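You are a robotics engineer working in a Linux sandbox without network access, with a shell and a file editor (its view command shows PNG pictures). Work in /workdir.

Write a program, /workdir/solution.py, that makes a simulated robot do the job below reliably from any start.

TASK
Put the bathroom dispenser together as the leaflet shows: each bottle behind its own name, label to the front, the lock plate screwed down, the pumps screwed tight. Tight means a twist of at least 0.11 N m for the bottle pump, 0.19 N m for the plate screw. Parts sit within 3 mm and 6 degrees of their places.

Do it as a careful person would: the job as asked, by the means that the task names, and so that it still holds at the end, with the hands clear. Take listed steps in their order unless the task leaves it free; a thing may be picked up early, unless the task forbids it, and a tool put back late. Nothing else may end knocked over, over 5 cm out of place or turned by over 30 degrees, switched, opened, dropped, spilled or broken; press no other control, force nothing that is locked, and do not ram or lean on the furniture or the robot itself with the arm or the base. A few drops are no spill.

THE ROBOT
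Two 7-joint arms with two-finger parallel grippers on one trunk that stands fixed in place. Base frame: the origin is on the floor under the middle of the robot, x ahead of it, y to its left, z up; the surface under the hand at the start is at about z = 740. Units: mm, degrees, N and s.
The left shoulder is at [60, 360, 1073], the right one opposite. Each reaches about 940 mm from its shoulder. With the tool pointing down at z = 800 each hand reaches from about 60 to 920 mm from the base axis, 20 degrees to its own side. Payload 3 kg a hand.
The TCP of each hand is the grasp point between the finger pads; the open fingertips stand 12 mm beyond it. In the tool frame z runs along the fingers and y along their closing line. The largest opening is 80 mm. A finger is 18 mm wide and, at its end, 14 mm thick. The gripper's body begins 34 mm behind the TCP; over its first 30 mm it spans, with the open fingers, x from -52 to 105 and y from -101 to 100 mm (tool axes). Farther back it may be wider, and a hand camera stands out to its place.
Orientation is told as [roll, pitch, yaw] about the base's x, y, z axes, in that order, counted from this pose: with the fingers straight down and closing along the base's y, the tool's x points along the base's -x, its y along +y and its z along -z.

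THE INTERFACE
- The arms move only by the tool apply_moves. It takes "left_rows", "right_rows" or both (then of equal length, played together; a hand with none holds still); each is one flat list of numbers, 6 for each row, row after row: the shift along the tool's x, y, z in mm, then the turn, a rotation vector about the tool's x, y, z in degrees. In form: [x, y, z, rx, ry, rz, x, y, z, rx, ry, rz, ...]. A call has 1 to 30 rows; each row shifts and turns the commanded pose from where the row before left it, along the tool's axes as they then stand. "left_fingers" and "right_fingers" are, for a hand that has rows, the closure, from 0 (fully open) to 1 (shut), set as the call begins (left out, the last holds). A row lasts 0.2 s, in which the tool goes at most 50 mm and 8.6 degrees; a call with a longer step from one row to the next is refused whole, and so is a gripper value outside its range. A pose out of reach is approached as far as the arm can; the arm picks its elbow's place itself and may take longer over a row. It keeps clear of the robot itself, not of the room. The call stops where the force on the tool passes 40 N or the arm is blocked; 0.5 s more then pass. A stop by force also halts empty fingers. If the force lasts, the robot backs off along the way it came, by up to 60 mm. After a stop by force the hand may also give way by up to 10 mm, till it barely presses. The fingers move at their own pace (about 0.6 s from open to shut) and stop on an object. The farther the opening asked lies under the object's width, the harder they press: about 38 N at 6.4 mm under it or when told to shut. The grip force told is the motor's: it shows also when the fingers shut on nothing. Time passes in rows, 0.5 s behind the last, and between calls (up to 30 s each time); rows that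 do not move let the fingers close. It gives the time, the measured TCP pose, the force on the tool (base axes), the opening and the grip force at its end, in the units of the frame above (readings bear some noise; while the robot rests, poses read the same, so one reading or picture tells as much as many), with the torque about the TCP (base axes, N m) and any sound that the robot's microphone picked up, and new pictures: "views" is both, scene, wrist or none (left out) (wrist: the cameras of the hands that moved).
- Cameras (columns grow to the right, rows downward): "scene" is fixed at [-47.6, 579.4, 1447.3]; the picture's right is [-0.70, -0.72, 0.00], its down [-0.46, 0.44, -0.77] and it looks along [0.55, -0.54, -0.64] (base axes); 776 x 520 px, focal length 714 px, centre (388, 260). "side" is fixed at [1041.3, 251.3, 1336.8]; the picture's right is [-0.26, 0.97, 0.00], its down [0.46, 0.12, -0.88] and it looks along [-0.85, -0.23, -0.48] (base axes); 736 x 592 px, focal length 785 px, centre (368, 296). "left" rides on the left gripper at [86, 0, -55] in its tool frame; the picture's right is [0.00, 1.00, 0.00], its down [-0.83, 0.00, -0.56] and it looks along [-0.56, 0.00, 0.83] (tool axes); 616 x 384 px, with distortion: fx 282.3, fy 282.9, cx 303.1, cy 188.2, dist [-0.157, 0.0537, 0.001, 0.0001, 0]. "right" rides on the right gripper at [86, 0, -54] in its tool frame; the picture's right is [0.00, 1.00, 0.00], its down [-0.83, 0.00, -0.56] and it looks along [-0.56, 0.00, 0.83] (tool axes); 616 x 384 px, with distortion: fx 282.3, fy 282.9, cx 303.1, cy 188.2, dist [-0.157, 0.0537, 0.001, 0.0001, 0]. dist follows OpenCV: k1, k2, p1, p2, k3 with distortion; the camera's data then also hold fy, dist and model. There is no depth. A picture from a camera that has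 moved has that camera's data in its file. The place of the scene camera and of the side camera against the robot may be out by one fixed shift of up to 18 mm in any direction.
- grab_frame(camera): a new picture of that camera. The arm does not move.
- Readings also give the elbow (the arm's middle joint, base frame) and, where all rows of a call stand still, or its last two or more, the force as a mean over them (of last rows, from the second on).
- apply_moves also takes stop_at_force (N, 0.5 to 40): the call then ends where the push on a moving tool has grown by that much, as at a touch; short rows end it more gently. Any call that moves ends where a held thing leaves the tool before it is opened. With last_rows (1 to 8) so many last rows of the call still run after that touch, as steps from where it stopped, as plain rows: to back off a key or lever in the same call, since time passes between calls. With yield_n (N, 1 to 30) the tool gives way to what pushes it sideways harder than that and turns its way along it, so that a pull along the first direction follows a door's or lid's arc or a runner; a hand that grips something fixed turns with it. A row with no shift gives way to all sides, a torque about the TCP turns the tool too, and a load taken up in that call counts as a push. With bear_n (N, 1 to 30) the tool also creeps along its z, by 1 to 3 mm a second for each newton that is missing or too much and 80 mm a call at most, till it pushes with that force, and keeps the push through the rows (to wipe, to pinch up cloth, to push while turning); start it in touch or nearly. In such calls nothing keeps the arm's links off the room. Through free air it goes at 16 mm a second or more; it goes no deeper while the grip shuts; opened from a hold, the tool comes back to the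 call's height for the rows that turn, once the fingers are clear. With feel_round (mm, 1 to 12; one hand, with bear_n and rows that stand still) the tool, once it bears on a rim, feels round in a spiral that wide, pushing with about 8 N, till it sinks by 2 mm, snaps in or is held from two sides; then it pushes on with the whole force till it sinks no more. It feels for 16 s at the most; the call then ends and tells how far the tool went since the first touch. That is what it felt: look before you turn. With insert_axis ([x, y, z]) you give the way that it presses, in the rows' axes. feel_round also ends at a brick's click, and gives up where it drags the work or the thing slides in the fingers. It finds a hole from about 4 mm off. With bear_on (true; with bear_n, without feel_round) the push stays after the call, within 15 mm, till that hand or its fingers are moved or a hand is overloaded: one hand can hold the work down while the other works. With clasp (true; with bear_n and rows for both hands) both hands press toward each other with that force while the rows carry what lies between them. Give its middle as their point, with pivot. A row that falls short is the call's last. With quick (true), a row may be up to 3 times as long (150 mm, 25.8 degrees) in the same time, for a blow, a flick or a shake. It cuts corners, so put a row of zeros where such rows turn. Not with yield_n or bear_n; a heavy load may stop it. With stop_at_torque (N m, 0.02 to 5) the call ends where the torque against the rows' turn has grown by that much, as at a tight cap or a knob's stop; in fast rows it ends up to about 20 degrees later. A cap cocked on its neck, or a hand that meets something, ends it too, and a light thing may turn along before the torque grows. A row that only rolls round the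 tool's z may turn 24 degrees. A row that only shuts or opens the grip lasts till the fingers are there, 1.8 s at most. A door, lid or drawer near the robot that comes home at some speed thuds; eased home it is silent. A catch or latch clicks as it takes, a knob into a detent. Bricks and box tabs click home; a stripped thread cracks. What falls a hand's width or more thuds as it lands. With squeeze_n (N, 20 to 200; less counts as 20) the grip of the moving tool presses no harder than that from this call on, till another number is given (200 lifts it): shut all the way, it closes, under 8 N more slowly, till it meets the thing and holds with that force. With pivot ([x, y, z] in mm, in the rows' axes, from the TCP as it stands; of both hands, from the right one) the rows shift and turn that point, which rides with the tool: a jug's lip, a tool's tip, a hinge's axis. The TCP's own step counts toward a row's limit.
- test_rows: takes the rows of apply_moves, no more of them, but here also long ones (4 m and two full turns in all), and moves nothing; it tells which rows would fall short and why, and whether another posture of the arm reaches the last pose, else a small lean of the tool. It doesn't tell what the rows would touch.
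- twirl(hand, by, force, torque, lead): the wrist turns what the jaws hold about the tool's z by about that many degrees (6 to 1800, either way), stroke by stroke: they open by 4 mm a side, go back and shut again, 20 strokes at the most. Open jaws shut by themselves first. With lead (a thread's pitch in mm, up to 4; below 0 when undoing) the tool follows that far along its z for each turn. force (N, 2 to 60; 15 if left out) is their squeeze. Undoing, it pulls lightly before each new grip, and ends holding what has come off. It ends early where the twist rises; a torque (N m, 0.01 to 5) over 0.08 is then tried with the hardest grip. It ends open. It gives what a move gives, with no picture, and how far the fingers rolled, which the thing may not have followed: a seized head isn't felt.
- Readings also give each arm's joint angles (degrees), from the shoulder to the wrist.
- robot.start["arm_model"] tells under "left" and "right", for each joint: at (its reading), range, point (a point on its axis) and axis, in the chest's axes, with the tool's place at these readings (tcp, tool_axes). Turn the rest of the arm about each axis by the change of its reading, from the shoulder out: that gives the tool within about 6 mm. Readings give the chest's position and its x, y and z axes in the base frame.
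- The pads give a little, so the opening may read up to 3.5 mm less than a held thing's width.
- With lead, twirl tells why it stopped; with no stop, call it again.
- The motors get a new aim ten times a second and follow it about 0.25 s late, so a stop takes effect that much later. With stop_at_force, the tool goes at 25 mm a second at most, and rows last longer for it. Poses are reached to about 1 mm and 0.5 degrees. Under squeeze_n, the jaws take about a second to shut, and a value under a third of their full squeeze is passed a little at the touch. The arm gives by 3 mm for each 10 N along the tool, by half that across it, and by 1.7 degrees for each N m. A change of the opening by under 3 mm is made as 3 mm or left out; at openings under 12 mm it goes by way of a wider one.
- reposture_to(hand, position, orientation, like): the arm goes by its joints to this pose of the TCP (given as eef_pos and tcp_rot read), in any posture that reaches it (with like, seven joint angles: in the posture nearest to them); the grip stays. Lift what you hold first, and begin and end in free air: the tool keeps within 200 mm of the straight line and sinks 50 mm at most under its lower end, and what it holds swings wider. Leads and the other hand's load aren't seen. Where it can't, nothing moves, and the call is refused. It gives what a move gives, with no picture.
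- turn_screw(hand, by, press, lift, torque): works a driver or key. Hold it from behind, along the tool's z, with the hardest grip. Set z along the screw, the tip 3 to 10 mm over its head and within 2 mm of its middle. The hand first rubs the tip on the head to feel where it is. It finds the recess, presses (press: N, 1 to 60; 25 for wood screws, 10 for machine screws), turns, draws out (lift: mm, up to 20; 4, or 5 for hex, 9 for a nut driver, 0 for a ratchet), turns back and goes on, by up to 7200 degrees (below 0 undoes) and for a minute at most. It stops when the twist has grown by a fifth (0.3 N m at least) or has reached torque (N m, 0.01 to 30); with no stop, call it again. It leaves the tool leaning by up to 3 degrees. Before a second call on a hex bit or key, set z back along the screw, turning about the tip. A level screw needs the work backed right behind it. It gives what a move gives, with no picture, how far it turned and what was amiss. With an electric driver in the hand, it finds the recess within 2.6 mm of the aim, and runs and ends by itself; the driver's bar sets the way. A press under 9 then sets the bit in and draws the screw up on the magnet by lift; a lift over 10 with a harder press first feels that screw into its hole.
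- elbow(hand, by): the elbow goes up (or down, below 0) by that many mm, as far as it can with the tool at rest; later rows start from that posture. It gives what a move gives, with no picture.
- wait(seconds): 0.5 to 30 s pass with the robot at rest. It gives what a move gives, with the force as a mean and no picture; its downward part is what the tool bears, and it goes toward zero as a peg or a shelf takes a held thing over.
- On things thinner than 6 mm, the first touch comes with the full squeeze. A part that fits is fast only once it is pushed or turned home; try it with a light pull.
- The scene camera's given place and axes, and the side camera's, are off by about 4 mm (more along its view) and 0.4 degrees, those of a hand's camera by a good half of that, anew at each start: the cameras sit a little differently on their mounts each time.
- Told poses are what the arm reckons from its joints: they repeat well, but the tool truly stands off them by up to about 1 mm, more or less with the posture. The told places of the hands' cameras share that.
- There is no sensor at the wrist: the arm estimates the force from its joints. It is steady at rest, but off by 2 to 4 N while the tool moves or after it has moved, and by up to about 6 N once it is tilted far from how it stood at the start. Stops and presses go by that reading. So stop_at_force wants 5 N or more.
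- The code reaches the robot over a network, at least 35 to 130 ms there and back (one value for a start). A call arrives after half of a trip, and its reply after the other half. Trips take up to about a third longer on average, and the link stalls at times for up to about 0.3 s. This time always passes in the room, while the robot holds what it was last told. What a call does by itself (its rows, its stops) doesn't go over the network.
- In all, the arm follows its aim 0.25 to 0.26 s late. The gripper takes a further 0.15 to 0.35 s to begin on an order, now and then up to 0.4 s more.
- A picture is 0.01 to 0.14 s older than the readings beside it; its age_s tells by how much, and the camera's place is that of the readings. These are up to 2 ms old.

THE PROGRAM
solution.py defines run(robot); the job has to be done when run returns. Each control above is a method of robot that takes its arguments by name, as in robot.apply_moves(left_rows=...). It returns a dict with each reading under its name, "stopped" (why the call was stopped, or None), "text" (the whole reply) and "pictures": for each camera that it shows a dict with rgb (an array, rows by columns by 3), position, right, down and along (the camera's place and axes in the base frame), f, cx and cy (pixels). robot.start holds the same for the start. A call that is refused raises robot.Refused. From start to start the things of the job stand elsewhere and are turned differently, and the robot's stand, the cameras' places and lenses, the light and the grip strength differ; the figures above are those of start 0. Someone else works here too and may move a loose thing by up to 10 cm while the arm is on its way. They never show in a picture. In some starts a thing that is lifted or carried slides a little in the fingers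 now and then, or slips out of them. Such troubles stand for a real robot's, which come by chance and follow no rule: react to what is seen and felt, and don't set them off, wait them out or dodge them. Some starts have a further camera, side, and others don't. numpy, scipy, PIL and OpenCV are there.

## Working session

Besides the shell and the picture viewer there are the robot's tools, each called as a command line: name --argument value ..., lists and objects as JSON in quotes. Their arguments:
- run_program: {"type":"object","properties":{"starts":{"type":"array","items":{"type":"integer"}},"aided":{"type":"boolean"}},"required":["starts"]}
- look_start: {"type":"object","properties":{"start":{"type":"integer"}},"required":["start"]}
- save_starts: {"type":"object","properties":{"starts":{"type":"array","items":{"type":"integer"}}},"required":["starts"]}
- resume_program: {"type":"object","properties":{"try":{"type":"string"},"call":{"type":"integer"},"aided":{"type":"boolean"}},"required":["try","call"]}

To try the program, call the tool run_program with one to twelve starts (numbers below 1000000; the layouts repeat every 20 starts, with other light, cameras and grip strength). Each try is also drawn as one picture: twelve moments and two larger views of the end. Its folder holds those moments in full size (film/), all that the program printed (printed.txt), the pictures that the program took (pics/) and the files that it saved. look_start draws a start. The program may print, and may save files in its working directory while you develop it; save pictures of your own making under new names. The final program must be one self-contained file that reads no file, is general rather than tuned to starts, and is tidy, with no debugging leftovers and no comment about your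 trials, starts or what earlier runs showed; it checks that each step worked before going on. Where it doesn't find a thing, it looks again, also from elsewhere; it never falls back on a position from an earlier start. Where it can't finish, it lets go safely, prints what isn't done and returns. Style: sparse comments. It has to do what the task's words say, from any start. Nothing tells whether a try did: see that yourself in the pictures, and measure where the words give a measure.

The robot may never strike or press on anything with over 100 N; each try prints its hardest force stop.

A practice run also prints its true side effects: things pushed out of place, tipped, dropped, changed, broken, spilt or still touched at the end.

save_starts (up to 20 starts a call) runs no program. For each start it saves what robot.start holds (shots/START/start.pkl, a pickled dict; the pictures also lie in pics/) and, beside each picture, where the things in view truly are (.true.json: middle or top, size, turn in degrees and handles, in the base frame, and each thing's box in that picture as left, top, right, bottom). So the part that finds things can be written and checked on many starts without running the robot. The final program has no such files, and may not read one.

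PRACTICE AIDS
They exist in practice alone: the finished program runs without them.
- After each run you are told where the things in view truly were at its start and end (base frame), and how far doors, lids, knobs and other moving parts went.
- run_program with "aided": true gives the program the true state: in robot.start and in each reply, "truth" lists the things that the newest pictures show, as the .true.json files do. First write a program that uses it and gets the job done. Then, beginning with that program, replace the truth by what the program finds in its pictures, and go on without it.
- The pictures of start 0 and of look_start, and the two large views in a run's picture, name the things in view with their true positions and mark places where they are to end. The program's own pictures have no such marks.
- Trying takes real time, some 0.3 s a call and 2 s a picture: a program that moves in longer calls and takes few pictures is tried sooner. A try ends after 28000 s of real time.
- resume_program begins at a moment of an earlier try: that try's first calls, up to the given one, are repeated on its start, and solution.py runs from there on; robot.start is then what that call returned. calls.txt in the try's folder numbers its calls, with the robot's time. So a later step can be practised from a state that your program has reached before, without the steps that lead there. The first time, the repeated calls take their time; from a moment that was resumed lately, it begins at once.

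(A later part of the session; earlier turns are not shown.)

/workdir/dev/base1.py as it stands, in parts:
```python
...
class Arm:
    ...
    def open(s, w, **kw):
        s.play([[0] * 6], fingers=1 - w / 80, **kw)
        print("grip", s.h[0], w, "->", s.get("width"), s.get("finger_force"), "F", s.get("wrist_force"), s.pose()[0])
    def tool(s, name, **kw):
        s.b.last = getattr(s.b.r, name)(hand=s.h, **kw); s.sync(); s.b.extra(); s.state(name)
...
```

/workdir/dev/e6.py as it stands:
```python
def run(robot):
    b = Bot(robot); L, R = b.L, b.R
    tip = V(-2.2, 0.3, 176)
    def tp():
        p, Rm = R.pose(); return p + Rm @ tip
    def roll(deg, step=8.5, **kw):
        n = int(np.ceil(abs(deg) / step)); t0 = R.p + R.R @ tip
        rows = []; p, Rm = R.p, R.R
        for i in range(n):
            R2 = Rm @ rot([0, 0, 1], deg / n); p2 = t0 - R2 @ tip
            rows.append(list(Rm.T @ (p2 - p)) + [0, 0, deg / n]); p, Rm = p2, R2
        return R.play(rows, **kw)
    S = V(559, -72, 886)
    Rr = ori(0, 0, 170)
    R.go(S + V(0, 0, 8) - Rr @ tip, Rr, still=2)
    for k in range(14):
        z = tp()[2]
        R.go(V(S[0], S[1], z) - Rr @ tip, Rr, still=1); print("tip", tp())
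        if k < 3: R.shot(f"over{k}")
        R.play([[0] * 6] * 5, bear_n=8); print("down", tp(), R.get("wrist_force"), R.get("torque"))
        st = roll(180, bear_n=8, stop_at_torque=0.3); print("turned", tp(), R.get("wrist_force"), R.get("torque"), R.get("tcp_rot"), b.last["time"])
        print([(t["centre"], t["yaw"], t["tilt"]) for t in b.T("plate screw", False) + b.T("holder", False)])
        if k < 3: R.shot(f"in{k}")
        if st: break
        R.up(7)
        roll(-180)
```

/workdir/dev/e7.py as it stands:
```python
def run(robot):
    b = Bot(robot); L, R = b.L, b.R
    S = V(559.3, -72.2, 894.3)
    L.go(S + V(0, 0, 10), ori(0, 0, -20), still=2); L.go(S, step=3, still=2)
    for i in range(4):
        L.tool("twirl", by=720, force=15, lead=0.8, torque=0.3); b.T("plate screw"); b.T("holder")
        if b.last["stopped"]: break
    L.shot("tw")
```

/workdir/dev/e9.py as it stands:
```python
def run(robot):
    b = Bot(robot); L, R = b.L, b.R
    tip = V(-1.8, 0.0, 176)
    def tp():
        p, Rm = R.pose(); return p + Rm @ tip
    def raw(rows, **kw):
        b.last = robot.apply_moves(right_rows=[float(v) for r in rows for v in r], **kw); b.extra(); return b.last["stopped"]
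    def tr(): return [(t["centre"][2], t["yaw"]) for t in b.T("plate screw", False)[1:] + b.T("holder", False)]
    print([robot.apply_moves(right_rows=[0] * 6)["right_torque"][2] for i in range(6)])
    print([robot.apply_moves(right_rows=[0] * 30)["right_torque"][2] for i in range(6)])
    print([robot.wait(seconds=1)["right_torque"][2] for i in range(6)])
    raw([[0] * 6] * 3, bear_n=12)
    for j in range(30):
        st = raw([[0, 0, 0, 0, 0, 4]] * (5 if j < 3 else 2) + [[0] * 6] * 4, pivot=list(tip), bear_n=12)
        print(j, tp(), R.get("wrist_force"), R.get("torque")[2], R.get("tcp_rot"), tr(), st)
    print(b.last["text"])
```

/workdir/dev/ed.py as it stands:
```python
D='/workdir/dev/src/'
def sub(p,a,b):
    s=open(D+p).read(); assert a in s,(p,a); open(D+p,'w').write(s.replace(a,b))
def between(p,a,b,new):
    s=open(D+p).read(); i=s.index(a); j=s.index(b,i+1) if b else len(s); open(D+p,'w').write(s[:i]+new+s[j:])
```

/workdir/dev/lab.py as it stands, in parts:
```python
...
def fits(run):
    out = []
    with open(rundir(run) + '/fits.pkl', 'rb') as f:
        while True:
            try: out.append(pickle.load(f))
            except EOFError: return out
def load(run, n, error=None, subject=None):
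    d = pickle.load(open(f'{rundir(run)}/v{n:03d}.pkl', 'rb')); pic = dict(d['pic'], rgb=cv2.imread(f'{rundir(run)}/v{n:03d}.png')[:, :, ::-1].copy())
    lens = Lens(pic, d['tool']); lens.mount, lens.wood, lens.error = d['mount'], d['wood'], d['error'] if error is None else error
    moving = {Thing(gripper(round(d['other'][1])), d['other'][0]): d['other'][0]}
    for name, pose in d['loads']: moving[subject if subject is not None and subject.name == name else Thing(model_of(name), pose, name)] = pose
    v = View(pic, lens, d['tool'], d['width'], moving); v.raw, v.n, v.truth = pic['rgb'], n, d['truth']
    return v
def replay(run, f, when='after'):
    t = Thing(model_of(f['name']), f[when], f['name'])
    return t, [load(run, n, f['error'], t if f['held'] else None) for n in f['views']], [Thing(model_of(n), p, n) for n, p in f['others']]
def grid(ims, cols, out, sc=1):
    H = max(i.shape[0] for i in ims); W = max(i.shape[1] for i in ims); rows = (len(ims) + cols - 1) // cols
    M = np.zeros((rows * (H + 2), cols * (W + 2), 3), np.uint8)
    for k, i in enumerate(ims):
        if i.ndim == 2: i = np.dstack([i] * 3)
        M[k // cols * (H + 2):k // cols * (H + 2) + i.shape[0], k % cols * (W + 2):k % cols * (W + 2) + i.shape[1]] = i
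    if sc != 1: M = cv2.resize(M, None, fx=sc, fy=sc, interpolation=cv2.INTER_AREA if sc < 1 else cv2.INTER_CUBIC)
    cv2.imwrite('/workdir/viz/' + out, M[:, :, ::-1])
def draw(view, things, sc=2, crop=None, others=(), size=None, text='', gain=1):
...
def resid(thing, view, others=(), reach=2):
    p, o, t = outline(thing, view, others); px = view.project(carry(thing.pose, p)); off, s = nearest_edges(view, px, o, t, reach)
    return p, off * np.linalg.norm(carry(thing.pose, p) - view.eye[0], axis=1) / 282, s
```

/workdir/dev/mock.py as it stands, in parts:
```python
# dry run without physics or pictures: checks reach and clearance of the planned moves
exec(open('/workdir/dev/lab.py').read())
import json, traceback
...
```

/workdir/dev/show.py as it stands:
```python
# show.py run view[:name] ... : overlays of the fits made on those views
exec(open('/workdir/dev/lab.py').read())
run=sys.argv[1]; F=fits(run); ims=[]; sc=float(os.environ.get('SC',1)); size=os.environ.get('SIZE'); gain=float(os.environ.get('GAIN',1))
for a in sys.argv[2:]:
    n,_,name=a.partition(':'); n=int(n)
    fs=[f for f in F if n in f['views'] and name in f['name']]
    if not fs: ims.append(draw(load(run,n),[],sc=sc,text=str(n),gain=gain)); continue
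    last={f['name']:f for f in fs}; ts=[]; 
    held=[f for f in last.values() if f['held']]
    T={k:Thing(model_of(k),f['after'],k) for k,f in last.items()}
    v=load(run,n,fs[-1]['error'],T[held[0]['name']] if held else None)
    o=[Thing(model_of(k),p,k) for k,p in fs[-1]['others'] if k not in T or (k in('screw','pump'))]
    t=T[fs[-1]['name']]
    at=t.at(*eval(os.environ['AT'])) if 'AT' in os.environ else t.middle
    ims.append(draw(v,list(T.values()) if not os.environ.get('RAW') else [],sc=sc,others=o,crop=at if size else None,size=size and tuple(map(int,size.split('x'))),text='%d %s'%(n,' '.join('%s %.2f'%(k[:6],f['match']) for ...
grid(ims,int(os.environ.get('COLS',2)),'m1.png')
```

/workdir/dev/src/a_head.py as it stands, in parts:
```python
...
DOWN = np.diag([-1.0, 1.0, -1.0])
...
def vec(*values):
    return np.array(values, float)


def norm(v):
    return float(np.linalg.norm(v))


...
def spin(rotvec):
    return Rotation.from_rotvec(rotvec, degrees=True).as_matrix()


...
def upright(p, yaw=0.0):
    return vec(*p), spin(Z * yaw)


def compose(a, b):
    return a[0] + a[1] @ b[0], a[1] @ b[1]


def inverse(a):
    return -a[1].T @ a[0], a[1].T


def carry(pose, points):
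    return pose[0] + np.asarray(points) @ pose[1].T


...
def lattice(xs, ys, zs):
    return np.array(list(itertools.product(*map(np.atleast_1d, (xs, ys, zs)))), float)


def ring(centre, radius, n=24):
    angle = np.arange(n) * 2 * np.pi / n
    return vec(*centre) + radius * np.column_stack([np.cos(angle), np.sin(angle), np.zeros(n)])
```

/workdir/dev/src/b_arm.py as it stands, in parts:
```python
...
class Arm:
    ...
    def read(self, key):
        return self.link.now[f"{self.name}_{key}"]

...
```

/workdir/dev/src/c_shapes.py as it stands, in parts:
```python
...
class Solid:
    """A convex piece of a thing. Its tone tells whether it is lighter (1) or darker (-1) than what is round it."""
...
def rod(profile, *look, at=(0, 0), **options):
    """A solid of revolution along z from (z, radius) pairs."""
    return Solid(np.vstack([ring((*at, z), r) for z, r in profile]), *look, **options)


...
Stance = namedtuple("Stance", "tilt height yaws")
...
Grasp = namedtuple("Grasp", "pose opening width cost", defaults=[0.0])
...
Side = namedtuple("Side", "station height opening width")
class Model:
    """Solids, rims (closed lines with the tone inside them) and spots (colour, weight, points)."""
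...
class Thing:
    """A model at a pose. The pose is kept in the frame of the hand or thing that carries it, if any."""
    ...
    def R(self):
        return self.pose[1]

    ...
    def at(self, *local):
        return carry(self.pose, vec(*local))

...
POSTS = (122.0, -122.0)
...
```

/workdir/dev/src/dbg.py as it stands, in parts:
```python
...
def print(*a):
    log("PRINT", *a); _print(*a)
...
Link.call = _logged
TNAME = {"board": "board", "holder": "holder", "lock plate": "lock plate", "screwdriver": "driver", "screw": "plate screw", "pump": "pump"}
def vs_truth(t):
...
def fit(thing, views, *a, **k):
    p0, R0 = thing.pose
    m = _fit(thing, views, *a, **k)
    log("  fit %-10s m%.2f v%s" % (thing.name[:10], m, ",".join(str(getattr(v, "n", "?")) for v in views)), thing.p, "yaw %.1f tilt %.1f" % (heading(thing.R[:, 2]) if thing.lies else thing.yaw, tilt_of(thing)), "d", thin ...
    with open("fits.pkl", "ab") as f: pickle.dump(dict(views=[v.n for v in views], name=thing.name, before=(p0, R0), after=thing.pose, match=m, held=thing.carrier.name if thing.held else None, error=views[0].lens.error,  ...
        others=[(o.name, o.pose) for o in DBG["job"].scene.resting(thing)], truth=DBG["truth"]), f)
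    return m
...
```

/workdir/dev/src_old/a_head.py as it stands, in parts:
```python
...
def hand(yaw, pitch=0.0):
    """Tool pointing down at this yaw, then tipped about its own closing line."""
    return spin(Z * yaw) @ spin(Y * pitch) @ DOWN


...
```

```bash
cd /workdir && cut -c1-170 runs/024_start37/log.txt; sed -n '/# lay_plate/,$p' runs/023_start26/log.txt | grep "necks\|lower\|went\|fit neck\|fit lock\|HELD\|down\|close_on" | cut -c1-150
```

```text
   6 (308, -305, 863) 0 1030 None [0.5 0.4 0.4] [0.0, -0.1, -0.1] [  8 -57   4 170   4  66   9] [-158 -385 1315] [3.7]
   8    >> right hand out of reach, approached as far as the arm can: row 5 (row 5: the arm would meet the robot's body; short by 19.0 mm and
   8 (308, -305, 863) 0 863 out of reach [-0.1  0.1 47.3] [0.0, 0.0, -0.1] [-44 -95  79 174  80  96 -38] [-112  -83 1060] [-1.]
  10 (308, -305, 863) 0 1030 None [0.1 0.  0.4] [0.1, -0.1, -0.1] [-45 -85  50 165  50  94 -34] [-115  -97 1156] [3.7]
  16 (308, -305, 863) 180 1030 None [-0.7  0.7 -1.4] [0.3, 0.3, -180.0] [ -16  -63   29  169   27   72 -191] [-169 -251 1279] [3.7]
  18    >> right hand out of reach, approached as far as the arm can: row 4 (row 4: joint 4, 7 at its end (1 is at the shoulder); short by 28
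  18 (308, -305, 863) 180 863 out of reach [ 0.9  1.5 83.9] [0.2, -0.1, 179.6] [ -35  -73   60  174   59   76 -209] [-137 -136 1206] [-1.]
  19 (308, -305, 863) 180 1030 None [-0.2  0.1 -0.2] [0.1, 0.3, -179.8] [ -33  -73   42  167   41   82 -204] [-150 -160 1222] [3.7]
  26 (348, -395, 863) 0 1030 None [-0.5 -0.4  0.2] [0.3, -0.2, 0.3] [-71 -81  54 160  54  93 -55] [  24  -50 1169] [8.4]
  28 (348, -395, 863) 0 863 None [-0.4 -0.2  0.3] [0.1, 0.0, 0.3] [-70 -76  88 168  85  77 -59] [  35  -44 1153] [-1.]
  30 (348, -395, 863) 0 1030 None [-0.1 -0.4  0. ] [0.1, -0.2, 0.3] [-71 -82  54 160  54  93 -55] [  25  -49 1167] [8.4]
  36 (348, -395, 863) 180 1030 None [-0.5 -0.3 -0.3] [-0.1, 0.2, -179.9] [ -23  -49   17  166   14   63 -199] [-101 -265 1341] [8.4]
  38 (348, -395, 863) 180 863 None [ 2.6 -0.8 -0.3] [0.0, 0.0, -179.9] [ -40  -20   43  174   34   24 -209] [  58 -285 1391] [-1.]
  40 (348, -395, 863) 180 1030 None [-1.  -0.6  0. ] [0.0, 0.1, -179.9] [ -24  -49   18  165   15   63 -200] [-101 -260 1339] [8.4]
  47 (308, -355, 790) 0 1030 None [ 0.1 -0.3 -1.1] [-0.1, -0.3, 0.0] [-46 -77  44 168  42  86 -38] [-103 -109 1203] [2.9]
  48    >> right hand out of reach, approached as far as the arm can: row 4 (row 4: joint 2, 4 at its end (1 is at the shoulder); short by 11
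  48 (308, -355, 790) 0 790 out of reach [  2.1  -0.4 130.3] [-0.1, 0.3, 0.1] [-56 -99  77 174  78 100 -50] [ -50  -54 1044] [-1.]
  50 (308, -355, 790) 0 1030 None [-0.1 -0.5 -0.2] [0.1, 0.0, 0.1] [-55 -84  48 166  48  94 -44] [ -69  -72 1158] [2.9]
  57 (308, -355, 790) 180 1030 None [ 0.6  0.  -0.9] [-0.3, 0.2, 179.9] [ -25  -64   27  170   25   73 -201] [-150 -219 1279] [2.9]
  60    >> right hand out of reach, approached as far as the arm can: row 3 (row 3: the arm would meet the robot's body; short by 12.0 mm and
  60 (308, -355, 790) 180 790 out of reach [  0.2   0.1 162.6] [0.2, 0.0, 179.8] [  52  -81  -62  174  -62   84 -134] [ -73 -645 1160] [-1.]
  61 (308, -355, 790) 180 1030 None [-0.7  0.5 -0.4] [0.1, 0.1, 179.8] [  56  -84  -48  167  -48   93 -134] [ -62 -649 1162] [2.9]
  68 (278, -280, 790) 0 1030 None [ 0.3 -0.6 -1.2] [0.1, -0.3, 0.1] [ 37 -66 -17 173 -16  72  34] [-131 -532 1275] [1.1]
  70    >> right hand out of reach, approached as far as the arm can: row 3 (row 3: the arm would meet the robot's body; short by 30.0 mm and
  70 (278, -280, 790) 0 790 out of reach [  0.6  -0.3 180.7] [0.1, -0.1, 0.1] [ 75 -96 -61 174 -62  99  69] [  47 -686 1079] [-1.]
  70 (278, -280, 790) 0 1030 None [-0.4 -0.1  0.1] [0.1, -0.3, 0.1] [ 73 -88 -46 169 -46  95  65] [  28 -677 1144] [1.1]
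  77 (278, -280, 790) 180 1030 None [ 0.1  0.4 -0.6] [0.3, 0.0, 179.8] [  73  -86  -46  168  -46   95 -115] [  26 -676 1149] [1.1]
  79    >> right hand out of reach, approached as far as the arm can: row 3 (row 3: the arm would meet the robot's body; short by 29.0 mm and
  79 (278, -280, 790) 180 790 out of reach [  0.2   0.  178.2] [0.2, -0.2, 179.9] [  75  -96  -62  174  -62   99 -110] [  49 -686 1080] [-1.]
  80 (278, -280, 790) 180 1030 None [-0.9  0.5  0.3] [0.1, 0.0, 179.9] [  74  -87  -46  168  -46   95 -115] [  28 -677 1146] [1.1]
  87 (290, -400, 790) 0 1030 None [-0.3 -0.1  0. ] [-0.1, -0.1, 0.1] [ 27 -74 -35 171 -34  81  21] [-173 -530 1226] [1.2]
  90    >> right hand out of reach, approached as far as the arm can: row 3 (row 3: joint 2, 4 at its end (1 is at the shoulder); short by 21
  90 (290, -400, 790) 0 790 out of reach [  2.   -0.1 170.8] [-0.2, 0.0, 0.1] [-66 -98  65 174  66 101 -60] [  -2  -40 1061] [-1.]
  91 (290, -400, 790) 0 1030 None [-0.4 -0.2  0.5] [0.1, 0.2, -0.1] [-66 -89  47 168  48  98 -57] [ -13  -47 1133] [1.2]
  98 (290, -400, 790) 180 1030 None [-1.1  1.2  0.6] [-0.2, 0.0, 179.9] [ -18  -64    9  173    9   71 -197] [-171 -270 1286] [1.2]
 100    >> right hand out of reach, approached as far as the arm can: row 3 (row 3: the arm would meet the robot's body; short by 27.0 mm and
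 100 (290, -400, 790) 180 790 out of reach [ -0.5   0.8 178.4] [-0.1, -0.2, 179.9] [  45  -96  -62  174  -63   99 -140] [-112 -637 1078] [-1.]
 102 (290, -400, 790) 180 1030 None [-0.1 -0.2 -0.5] [0.1, 0.2, 180.0] [  44  -87  -46  168  -47   95 -145] [-125 -620 1144] [1.2]
 242   fit neck       m1.00 v43 [563.2 119.2 896.1] yaw 0.0 tilt 0.0 d [-0.9  0.   0. ] 0.0  
 242   fit neck       m1.00 v43 [563.7  49.2 896.1] yaw 0.0 tilt 0.0 d [-0.3  0.   0. ] 0.0  
 242   fit neck       m1.00 v43 [563.  -21.4 896.1] yaw 0.0 tilt 0.0 d [-0.9 -0.5  0. ] 0.0  
 242   necks [ -0.9  70.  146. ] [ -0.3   0.  146. ] [ -0.9 -70.5 146. ]
 250   fit lock plate m0.92 v44 [563.2  48.2 921.1] yaw -0.1 tilt 0.2 d [ 0.  -0.3  0.5] 0.4 HELD | err   0.2  -0.8   0.6 tyaw 0 tilt 0
 254   fit lock plate m0.93 v45 [563.   49.4 901.2] yaw -0.1 tilt 0.7 d [-0.   0.9 -0.8] 0.4 HELD | err   0.0   0.4  -0.3 tyaw 0 tilt 1
 255   fit lock plate m0.97 v46 [563.4  48.  903.1] yaw -0.1 tilt 0.2 d [ 0.  -0.9  0.7] 0.4 HELD | err   0.4  -0.0   0.6 tyaw 0 tilt 0
 255   fit neck       m0.97 v46 [563.  -20.6 896.1] yaw 0.0 tilt 0.0 d [-0.1  0.8  0. ] 0.0  
 260   lower -> -3.5 r [563.3  50.3 891.7] [-0.1, -0.1, 89.7] F [2.1, -0.7, 0.8] Tz 0.18 w 43.7
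 262   lower -> 3.4 r [564.4  51.1 884.6] [0.0, -0.1, 89.7] F [1.5, -1.6, 2.5] Tz 0.05 w 43.7
 269   fit lock plate m1.00 v47 [564.8  51.3 872.1] yaw -0.0 tilt 0.0 d [0.8 1.4 0. ] 0.0  | err   0.8   0.3  -0.4 tyaw 0 tilt 0
 290   close_on -> None l [377.6 133.2 778.7] [-0.1, -0.1, 0.7] F [-0.2, -0.6, -0.2] Tz 0.02 w 8.1
 296   fit screw      m0.74 v51 [564.7 -70.8 934.5] yaw -0.2 tilt 0.2 d [ 0.4 -0.   0.1] 0.1 HELD | err  -0.3  -0.8   0.5 tyaw -1 tilt 1
 296   fit lock plate m0.88 v51 [565.4  50.5 872.1] yaw -0.1 tilt 0.0 d [ 0.6 -0.8  0. ] 0.0  | err   1.4  -0.5  -0.4 tyaw 0 tilt 0
 301   fit screw      m0.86 v52 [566.3 -71.5 897.2] yaw -0.1 tilt 0.6 d [ 0.7 -0.  -0.5] 0.5 HELD | err   0.4  -0.4   0.2 tyaw -1 tilt 0
 301   fit lock plate m0.85 v52 [565.7  50.2 872.1] yaw -0.1 tilt 0.0 d [ 0.3 -0.3  0. ] 0.0  | err   1.7  -0.8  -0.4 tyaw 0 tilt 0
 305   lower -> 2.2 l [564.4 -72.  897.4] [0.0, 0.3, -0.2] F [-0.9, -0.7, -1.1] Tz -0.02 w 8.1
 313    >> the left tool went since the first touch: [-2.6, -0.3, -3.0]
 316   lower -> -0.9 l [562.4 -72.7 894.3] [0.0, 0.4, -0.3] F [-1.1, -1.4, -1.1] Tz 0.06 w 7.8
 335   close_on -> None l [377.9 194.6 778.8] [-0.1, -0.2, -1.5] F [-0.7, 0.4, -0.3] Tz 0.14 w 8.1
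 341   fit screw      m1.00 v57 [568.1 172.4 933.1] yaw -0.3 tilt 4.6 d [ 2.4  0.  -1.3] 4.4 HELD | err   3.7  -0.6  -0.9 tyaw 4 tilt 1
 341   fit lock plate m0.86 v57 [567.5  48.7 872.1] yaw -1.3 tilt 0.0 d [ 1.8 -1.5  0. ] 1.2  | err   1.5  -1.3  -0.4 tyaw -1 tilt 0
 345   fit screw      m1.00 v58 [570.8 170.8 897.6] yaw -1.2 tilt 2.4 d [ 0.8  0.1 -0.8] 2.3 HELD | err   4.1  -0.2  -2.4 tyaw 3 tilt 5
 347   lower -> 4.5 l [568.3 170.  902. ] [-0.2, 6.9, -1.3] F [0.0, -0.9, 0.3] Tz 0.02 w 8.1
 354    >> the left tool went since the first touch: [0.4, 0.8, -6.6]
 357   lower -> -2.1 l [569.1 170.6 895.4] [0.1, 7.0, -1.3] F [-1.8, 0.2, 2.5] Tz -0.27 w 8.1
 383   close_on -> None r [377.9   1.5 763.6] [-1.1, -0.7, 89.5] F [-0.9, -0.2, 1.9] Tz 0.12 w 26.5
 393   fit screwdrive m0.60 v63 [ 468.8  -34.4 1108.4] yaw 116.9 tilt 151.5 d [ 0.4 -1.9  0.3] 0.2 HELD | err  -1.5   2.6  -0.2 tyaw 26 tilt 58
 398   fit screwdrive m0.63 v64 [ 468.8  -35.4 1107.5] yaw 116.9 tilt 151.4 d [ 0.  -0.9 -0.9] 0.2 HELD | err  -1.5   1.3  -1.0 tyaw 26 tilt 58
 402   close_on -> None l [ 474.8  -48.2 1081.6] [-1.0, -28.6, -63.1] F [-0.9, -0.5, 0.0] Tz -0.04 w 32.8
 415   fit screwdrive m0.63 v65 [ 561.7  -75.3 1104.7] yaw -131.0 tilt 179.4 d [-0.8 -1.3  2. ] 0.3 HELD | err  -2.4  -3.6   1.7 tyaw 143 tilt 86
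 415   fit lock plate m0.99 v65 [563.9  49.7 872.1] yaw 0.1 tilt 0.0 d [-3.6  1.1  0. ] 1.4  | err   0.9  -0.3  -0.4 tyaw 0 tilt 0
 420    down [1.  0.4 0.8] [  0.4   0.1 172.7]
 429   fit screwdrive m0.70 v66 [ 563.5  -73.6 1095.2] yaw -130.9 tilt 179.2 d [0.4 0.3 0.3] 0.6 HELD | err  -2.7  -4.3   2.2 tyaw 150 tilt 87
 429   fit lock plate m0.99 v66 [564.   49.6 872.1] yaw 0.1 tilt 0.0 d [ 0.1 -0.2  0. ] 0.0  | err   1.0  -0.4  -0.4 tyaw 0 tilt 0
 433    down [ 0.  -0.7 -1.6] [  2.1   0.1 172.4]
 442   fit screwdrive m0.72 v67 [ 562.4  -73.7 1095.3] yaw -130.7 tilt 178.6 d [0.8 0.7 0.8] 1.4 HELD | err  -3.6  -5.1   3.3 tyaw 150 tilt 87
 442   fit lock plate m1.00 v67 [563.8  49.6 872.1] yaw 0.1 tilt 0.0 d [-0.1  0.   0. ] 0.0  | err   0.8  -0.4  -0.4 tyaw 0 tilt 0
 446    down [1.  0.3 1.7] [  6.1   0.8 171.5]
 450   fit screwdrive m0.78 v68 [ 561.5  -74.7 1108.4] yaw -130.7 tilt 178.7 d [-0.1 -0.3  3.5] 1.4 HELD | err  -5.2  -7.4   6.5 tyaw 143 tilt 85
 450   fit lock plate m0.99 v68 [563.8  49.5 872.1] yaw 0.1 tilt 0.0 d [-0.  -0.1  0. ] 0.0  | err   0.8  -0.5  -0.4 tyaw 0 tilt 0
 453    down [ 0.3 -0.2 -2.7] [ 11.3   0.8 167.8]
 457   fit screwdrive m0.82 v69 [ 561.8  -74.7 1106.2] yaw -130.7 tilt 178.9 d [-1.1 -1.4  0.9] 1.2 HELD | err  -5.3  -7.0   7.2 tyaw 144 tilt 84
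 457   fit lock plate m0.99 v69 [563.9  49.6 872.1] yaw 0.1 tilt 0.0 d [0.1 0.1 0. ] 0.0  | err   0.9  -0.4  -0.4 tyaw 0 tilt 0
 462    down [-0.4 -0.1  3.3] [  8.9   1.  167. ]
```

```bash
cd /workdir && SC=1 COLS=2 python3 dev/show.py 023_start26 63:driver 64:driver 65:driver 61:driver; sed -n '/# take_driver/,/# drive/p' runs/023_start26/log.txt | cut -c1-170
```

```text
 362 # take_driver left call 229
 362 # find screwdriver call 229
 366  view 60 left [408.3   5.7 932.7] [0.1, 17.7, -29.7] q [ 24  12  21 123   0  63  15] elb [ 177  276 1366]
 366   fit screwdrive m0.88 v60 [379.3  91.6 767.8] yaw -90.4 tilt 93.1 d [ 0.4 -0.4 -0.5] 0.7  | err   0.6  -0.2  -2.8 tyaw 0 tilt 0
 366   plan screwdriver ('0.75', 'right', 'yaw 90', array([-1.8, -0. , 91.9])) 0.0s
 370 # pick screwdriver  call 233
 376  view 61 right [378.8  -0.6 931.1] [0.0, -0.2, 89.5] q [ 15   1  33 140  -1  38 -40] elb [ 122 -296 1387]
 376   fit screwdrive m0.86 v61 [379.4  94.3 767.2] yaw -90.7 tilt 95.3 d [ 0.1  2.7 -0.6] 3.3  | err   0.1   2.8  -7.3 tyaw 0 tilt 0
 378  view 62 right [378.4   2.8 803.9] [2.3, -2.2, 89.5] q [ 20  22  25 140 -17  21 -30] elb [ 226 -263 1337]
 378   fit screwdrive m0.82 v62 [378.8  93.6 767.4] yaw -90.3 tilt 93.7 d [-0.6 -0.7  0.2] 3.9  | err   0.2   1.8  -4.1 tyaw 0 tilt 0
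 379   settle -> None r [378.6   1.7 807.3] [-1.2, -0.8, 89.5] F [0.4, 1.0, 2.8] Tz 0.0 w 49.7
 381   sink -> False r [378.    1.5 763.6] [-1.1, -0.7, 89.5] F [-0.8, 0.2, 1.9] Tz 0.1 w 49.7
 383   close_on -> None r [377.9   1.5 763.6] [-1.1, -0.7, 89.5] F [-0.9, -0.2, 1.9] Tz 0.12 w 26.5
 386 # hand_over screwdriver  call 243
 393  view 63 left [ 448.5   10.4 1197.2] [-0.9, -28.2, -63.6] q [ 32 -21   6 130  20  46 -36] elb [  25  371 1398]
 393   fit screwdrive m0.60 v63 [ 468.8  -34.4 1108.4] yaw 116.9 tilt 151.5 d [ 0.4 -1.9  0.3] 0.2 HELD | err  -1.5   2.6  -0.2 tyaw 26 tilt 58
 397   sink -> False l [ 462.1  -21.9 1135.8] [-0.9, -28.1, -63.1] F [-2.0, 0.6, 0.8] Tz 0.15 w 56.4
 398  view 64 left [ 462.2  -22.  1135.4] [-0.9, -28.2, -63.1] q [ 33 -13   8 132  21  37 -36] elb [  62  345 1399]
 398   fit screwdrive m0.63 v64 [ 468.8  -35.4 1107.5] yaw 116.9 tilt 151.4 d [ 0.  -0.9 -0.9] 0.2 HELD | err  -1.5   1.3  -1.0 tyaw 26 tilt 58
 401   sink -> False l [ 474.6  -48.1 1081.8] [-1.0, -28.6, -63.1] F [-1.0, -1.0, 0.4] Tz -0.05 w 56.4
 402   close_on -> None l [ 474.8  -48.2 1081.6] [-1.0, -28.6, -63.1] F [-0.9, -0.5, 0.0] Tz -0.04 w 32.8
 411 # drive screw call 255
```

View /workdir/viz/m1.png

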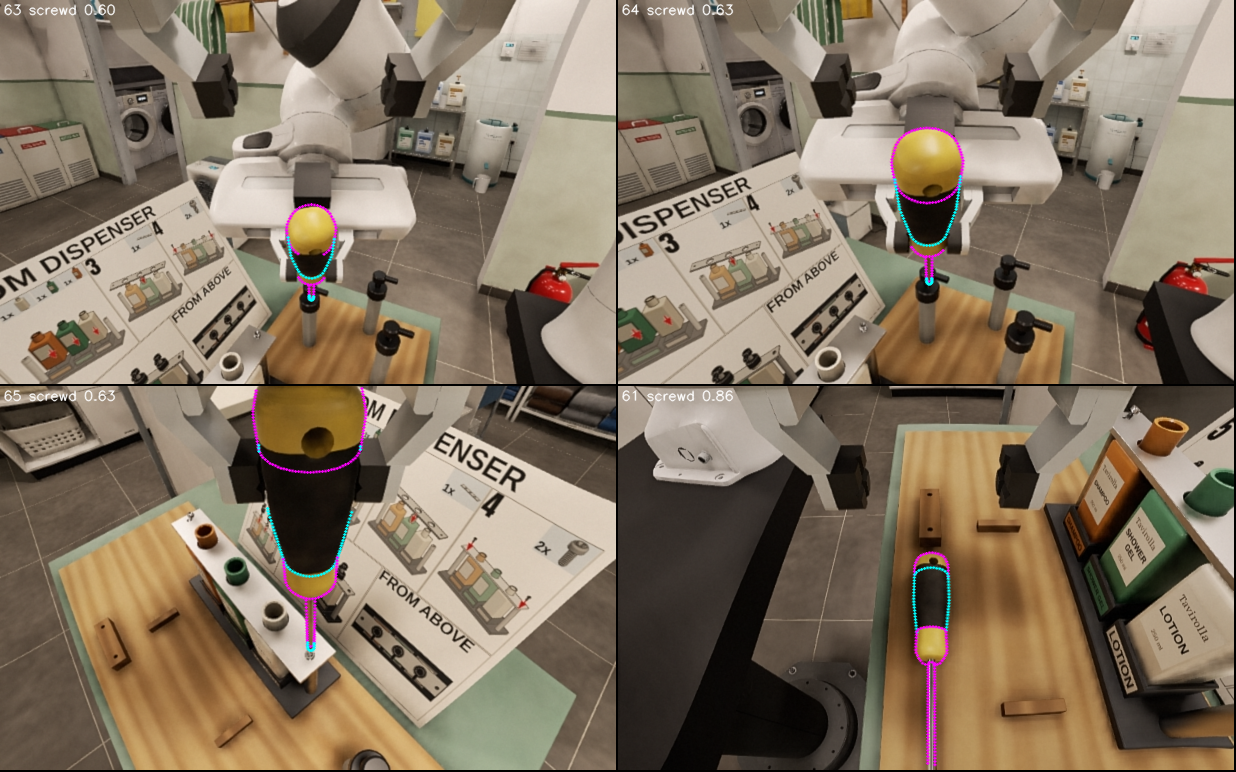

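```bash
cd /workdir && grep -n -i "driver" dev/e6.py dev/e7.py dev/e8.py dev/e9.py | head -12 | cut -c1-160; grep -n -A22 "def hand_over\|def take_driver\|def get_driver" dev/e[6-9].py dev/base1.py | cut -c1-190 | head -40; python3 - <<'E'
import pickle
for n in (61,63,65):
    d=pickle.load(open('/workdir/runs/023_start26/v%03d.pkl'%n,'rb'))
    print([t for t in d['truth'] if 'driver' in t['name']])
E
```

```text
[{'name': 'cross screwdriver', 'centre': [378.0, -10.0, 765.0], 'size': [204.0, 34.0, 31.0], 'yaw': -90.0, 'tilt': 0, 'foot_top_z': [750.0, 781.0], 'handles': [[378.0, 46.0, 765.0]]}]
[{'name': 'cross screwdriver', 'centre': [491.0, -81.0, 1019.0], 'size': [204.0, 34.0, 31.0], 'yaw': -64.0, 'tilt': 58, 'foot_top_z': [924.0, 1113.0], 'handles': [[478.0, -53.0, 1066.0]]}]
[{'name': 'cross screwdriver', 'centre': [565.0, -71.0, 1001.0], 'size': [204.0, 34.0, 31.0], 'yaw': 53.0, 'tilt': 86, 'foot_top_z': [898.0, 1103.0], 'handles': [[562.0, -74.0, 1057.0]]}]
```

```bash
cd /workdir && grep -ln "turn_screw\|stop_at_torque" dev/*.py runs/00[5-9]*/*.py 2>/dev/null; grep -n "56\b" dev/e*.py dev/base*.py | cut -c1-200 | head; ls runs/007_start6 | head; sed -n 1,60p dev/e5.py | cut -c1-200
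```

```text
dev/e10.py
dev/e11.py
dev/e6.py
dev/e8.py
dev/mock.py
runs/007_start6/solution.py
runs/009_start6/solution.py
dev/e2.py:25:    b.look("left", [430, -130, 1070], 300, -56, -90, "g_side")
dev/e5.py:18:    R.go(E - 50 * d, ori(45, 0, 0), fingers=1 - 56 / 80, still=2); R.shot("ho_far")
dev/e5.py:21:    L.open(56); R.state("R"); b.T("driver")
dev/e5.py:25:    L.look([400, 0, 980], 260, -56, -90, "drv_side")
calls.txt
done0.pkl
done1.pkl
film
film.png
over0.pkl
over1.pkl
pics
printed.txt
solution.py
def run(robot):
    b = Bot(robot); L, R = b.L, b.R
    R.go([450, -380, 1080], ori())
    L.go([430, 60, 1000], ori(0, 0, -90))
    D = V(*b.T("driver")[0]["centre"]); E = D + V(0, 102, 0)
    g = E + V(0, -92, 0)
    L.go([g[0], g[1], 1000], ori(0, 0, -180), fingers=1 - 50 / 80)
    L.tool("reposture_to", position=[g[0], g[1], 950], orientation=[0, 0, 90], like=[20, 5, 30, 140, -20, 40, -195])
    Ra = rot([1, 0, 0], 2.8) @ ori(0, 0, 90)
    L.go([g[0], g[1], 840], Ra, still=2)
    L.go([g[0], g[1], 764.5], step=20, still=2); L.shot("drv_at")
    L.open(0, squeeze_n=200); b.T("driver")
    L.up(60); b.T("driver"); L.shot("drv_held")
    L.go([400, 40, 1000]); L.go([400, 40, 1000], ori(0, 0, -180)); L.go([400, 40, 1000], ori(0, 0, -90)); b.T("driver")
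    d = V(0, 0.7071, -0.7071); E = V(400, -40, 1080)
    Rh = rot([1, 0, 0], -45) @ ori(0, 0, -90)
    L.go(E + 92 * d - 2.8 * Rh[:, 2], Rh, still=2); b.T("driver")
    R.go(E - 50 * d, ori(45, 0, 0), fingers=1 - 56 / 80, still=2); R.shot("ho_far")
    R.go(E + 29 * d, step=20, still=2); R.shot("ho_near")
    R.open(0, squeeze_n=200); L.state("L"); b.T("driver")
    L.open(56); R.state("R"); b.T("driver")
    L.go(L.p - 80 * L.R[:, 2], still=2); R.shot("ho_done"); L.shot("ho_done_l")
    L.go([400, 330, 1050], ori())
    R.go([400, 0, 1090], ori(0, 0, 0), still=2); b.T("driver"); R.shot("drv_down")
    L.look([400, 0, 980], 260, -56, -90, "drv_side")
    R.go([400, 0, 1090], ori(0, 0, 90), still=2); b.T("driver"); L.shot("drv_side2")
    R.go([400, 0, 1090], ori(0, 0, 180), still=2); b.T("driver"); L.shot("drv_side3")
    R.go([400, 0, 1090], ori(0, 0, 60), still=2)
    L.go([400, 400, 1050], ori())
    R.go([559, -72, 1067], still=2); R.shot("over")
```

```bash
cd /workdir && python3 - <<'E'
exec(open('/workdir/dev/ed.py').read())
between('c_shapes.py',"# The driver's origin",None,'''# The driver's origin is the end of its handle, which is a little flatter along x.
DRIVER_TIP = vec(0, 0, 204)
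DRIVER = Model(
    [Solid(rod(profile).corners * (0.94, 1, 1), *look) for profile, *look in (
        ([(0, 9), (4, 14.3), (11, 16.5), (17.5, 16.7)], "yellow"), ([(17.5, 16.7), (48, 16.5), (78, 13)], "dark", -1),
        ([(78, 13), (96, 13.5), (102, 10.5), (105.5, 7.5)], "yellow"))]
    + [rod([(105.5, 2.7), (190, 2.7)], "grey"), rod([(190, 2.7), (199, 2.7), (DRIVER_TIP[2], 1)], "dark", -1)],
    spots=[("yellow", 0.4, lattice(0, (-8, 0, 8), (6, 13))), ("yellow", 0.4, lattice(0, (-6, 0, 6), (86, 98))),
           ("dark", 0.4, lattice(0, (-8, 8), (32, 50, 68))), ("grey", 0.3, lattice(0, 0, np.arange(115, 200, 12))),
           ("dark", -0.3, lattice(0, (-24, 24), (32, 50, 68)))],
    stances=[Stance(spin(Y * 92.8), 16.8, range(0, 360, 3))],
    grasps=[Grasp((Z * 26, spin(Z * roll)), 56, 30) for roll in (90, 270)],
    sides=[Side(92, 15.5, 50, 27)], squeeze=60, spacing=4.0)
''')
E
cat > dev/t8.py <<'E'
exec(open('/workdir/dev/lab.py').read())
ims=[]
for run,ns in (('023_start26',(60,61,62,63,64,65)),('023_start25',(63,64,65))):
  for f in fits(run):
    if 'driver' in f['name'] and f['views'][0] in ns and len(f['views'])==1:
        t,views,others=replay(run,f); v=views[0]; p0=t.pose
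        m=fit(t,views,others,vec(4,4,4,3,3,0),t.R)
        p,r,s=resid(t,v,others,3)
        print(v.n,'m%.2f'%m,'d',t.R.T@(t.p-p0[0]),'z %.1f tilt %.1f'%(t.p[2],np.degrees(np.arccos(t.R[2,2]))),' '.join('%d:%.1f'%(a,np.median(r[k])) for a,b in ((0,5),(5,16),(16,19),(19,48),(48,77),(77,79),(79,96),(96,106),(106,189),(189,199),(199,205)) for k in [(p[:,2]>=a)&(p[:,2]<b)&(s>.04)] if k.sum()>2))
        if run[-1]=='6' and v.n in(62,64,65): ims.append(draw(v,[t],sc=2,crop=t.at(0,0,60 if v.n!=62 else 70),size=(360,700),others=others,gain=1.3,text=str(v.n)))
grid(ims,3,'m1.png')
E
python3 dev/t8.py
```

```text
60 m0.92 d [-0.29 -0.   -0.51] z 768.1 tilt 92.8 0:-0.8 5:0.4 16:0.5 19:-0.1 48:0.4 77:-0.0 79:-0.3 96:0.1 106:-0.1 189:-0.1 199:0.0
61 m0.89 d [ 0.96  0.14 -1.69] z 766.4 tilt 97.0 0:-0.4 5:-0.4 16:0.4 19:-0.3 48:0.3 77:-0.0 79:-0.1 96:0.3 106:-0.4
62 m0.86 d [-1.21  0.06 -0.36] z 768.6 tilt 94.3 0:-0.1 5:-0.7 16:0.1 19:-0.2 48:0.1 77:0.0 79:-0.2 96:0.2 106:-0.0
63 m0.62 d [ 3.14  0.22 -4.76] z 1111.0 tilt 150.7 0:0.1 5:0.1 16:0.4 19:0.0 48:0.7 77:-0.2 96:0.1 106:0.6 189:0.9
64 m0.78 d [ 1.73  0.09 -2.17] z 1108.6 tilt 151.1 0:0.1 5:-0.2 16:0.0 19:-0.1 48:0.8 77:-0.1 96:0.1 106:0.6 189:-0.3 199:2.6
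65 m0.81 d [ 0.76 -0.04 -0.67] z 1105.3 tilt 179.4 5:-0.1 16:-0.0 19:-0.2 48:0.4 77:-0.2 79:-0.2 96:0.2 106:0.4 189:0.3 199:-0.7
63 m0.75 d [-0.27  0.22 -0.2 ] z 767.2 tilt 92.9 0:-0.2 5:0.1 16:0.8 19:-0.3 48:0.2 77:-0.1 79:-0.6 96:0.0 106:-1.7 189:0.1 199:0.4
64 m0.90 d [-0.04  0.   -0.41] z 766.5 tilt 93.1 5:0.2 16:-0.1 19:-0.3 48:0.3 77:0.4 79:-0.6 96:-0.4 106:0.2 189:-0.0 199:0.4
65 m0.78 d [-1.01  0.05 -1.38] z 768.0 tilt 93.4 0:0.4 5:0.1 16:-0.0 19:-0.2 48:0.3 77:0.1 79:-0.5 96:0.2 106:-1.1 189:0.1 199:-0.1
```

View /workdir/viz/m1.png

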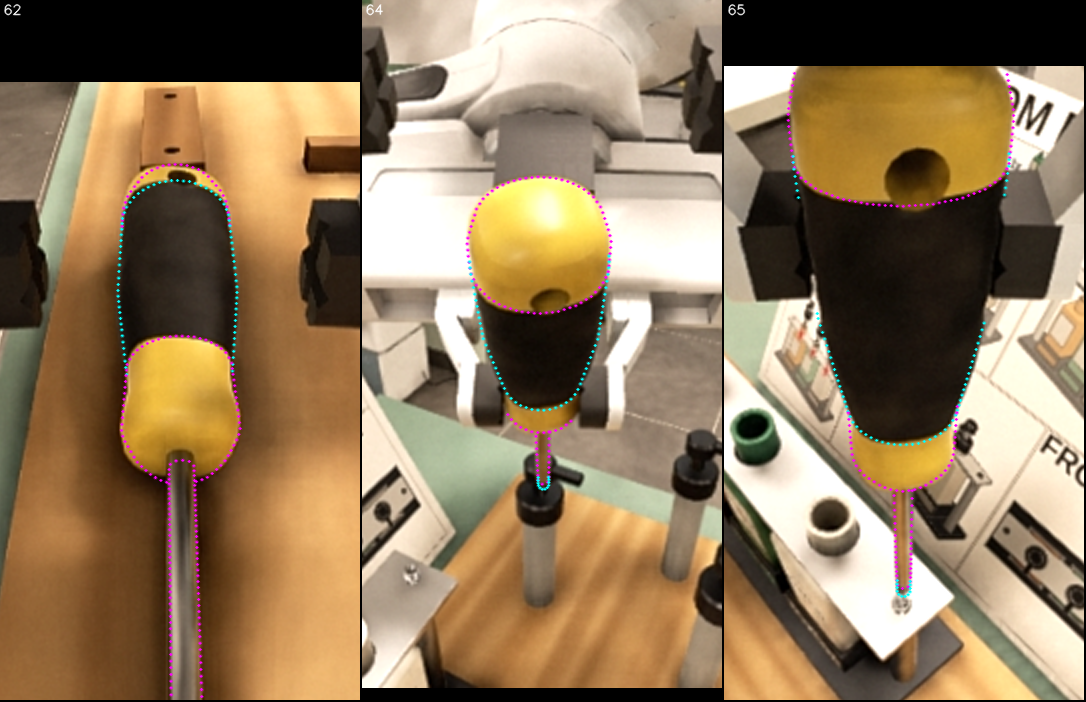

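```bash
cd /workdir && cat > dev/t8.py <<'E'
exec(open('/workdir/dev/lab.py').read())
ims=[]
S2=Model([rod([(-4,4.5),(-0.6,4.5),(0,4.0)],"grey"),rod([(-16,2.0),(-15.3,2.5),(-4,2.5)],"grey")],rims=[(ring((0,0,0),3.1),-1)])
HOLE=Model([rod([(-2,2),(0,2)],outlined=False)],rims=[(ring((0,0,0),2.75),-1)])
for run,ns in (('023_start25',(55,61)),('023_start26',(52,58))):
  F=fits(run)
  for n in ns:
    f=[f for f in F if f['views']==[n] and f['name']=='screw'][0]; t,views,others=replay(run,f); v=views[0]; tool=v.hand.pose
    t.model=S2; t.pose=compose(tool,(vec(0,0,8.8),DOWN)); t.pose=(t.p,tool[1]@DOWN)
    m=fit(t,views,others,vec(3,.2,0,0,0,0),tool[1]); p,r,s=resid(t,v,others,2)
    plate=[o for o in others if 'plate' in o.name][0]; g=min([plate.at(0,y,5) for y in POSTS],key=lambda q:norm(q-t.p))
    h=Thing(HOLE,upright(g)); mh=fit(h,views,(),vec(4,4,0,0,0,0))
    tr={q['name'][-5:]:(q['centre'],q['tilt']) for q in v.truth if q['name']=='lock plate' or (q['name']=='plate screw' and norm(vec(*q['centre'])-t.p)<15)}
    print(n,'m%.2f'%m,'local',carry(inverse(tool),t.p),'screw',t.p,'hole m%.2f'%mh,h.p,'guess',g,'hole res %.2f'%resid(h,v)[1].mean(),tr)
    print('    ',' '.join('%s:%.1f(%d)'%(a,np.median(r[k]),k.sum()) for a,k in (('recess',(p[:,2]>-.01)&(np.hypot(p[:,0],p[:,1])<3.3)),('head',(p[:,2]>-4.1)&(np.hypot(p[:,0],p[:,1])>3.5)),('shank',(p[:,2]<-4.1)&(p[:,2]>-15)),('tip',p[:,2]<-15)) if k.any()))
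    ims.append(draw(v,[t,h],sc=4,crop=t.at(0,0,-11),size=(280,330),gain=1.2,text=str(n)))
grid(ims,4,'m1.png')
E
python3 dev/t8.py
```

```text
55 m0.79 local [-1.59 -0.2   8.8 ] screw [ 567.14 -123.64  897.78] hole m1.00 [ 565.72 -123.93  876.57] guess [ 565.42 -123.69  876.57] hole res 0.18 {'plate': ([563.0, -2.0, 875.0], 0), 'screw': ([565.0, -124.0, 890.0], 3)}
     recess:-0.4(14) head:0.2(6) shank:-0.1(8) tip:-0.2(6)
61 m0.97 local [0.59 0.1  8.8 ] screw [561.32 121.18 900.96] hole m1.00 [559.67 121.39 876.57] guess [559.9  120.96 876.57] hole res 0.12 {'plate': ([561.0, -1.0, 875.0], 0), 'screw': ([562.0, 121.0, 893.0], 4)}
     recess:-0.3(14) head:0.0(6) shank:-0.4(8) tip:-0.2(6)
52 m0.74 local [-1.75 -0.07  8.8 ] screw [566.78 -71.46 897.4 ] hole m1.00 [565.65 -71.84 877.13] guess [565.25 -71.5  877.13] hole res 0.09 {'plate': ([564.0, 51.0, 875.0], 0), 'screw': ([566.0, -71.0, 889.0], 0)}
     recess:-0.4(14) head:-0.5(6) shank:-0.1(8) tip:-0.4(6)
58 m0.85 local [-1.74  0.07  8.8 ] screw [569.38 170.75 900.  ] hole m1.00 [570.01 171.09 877.13] guess [570.22 170.62 877.13] hole res 0.13 {'plate': ([566.0, 50.0, 875.0], 0), 'screw': ([567.0, 171.0, 892.0], 5)}
     recess:-0.4(14) head:0.2(6) shank:-0.1(8) tip:-0.2(6)
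```

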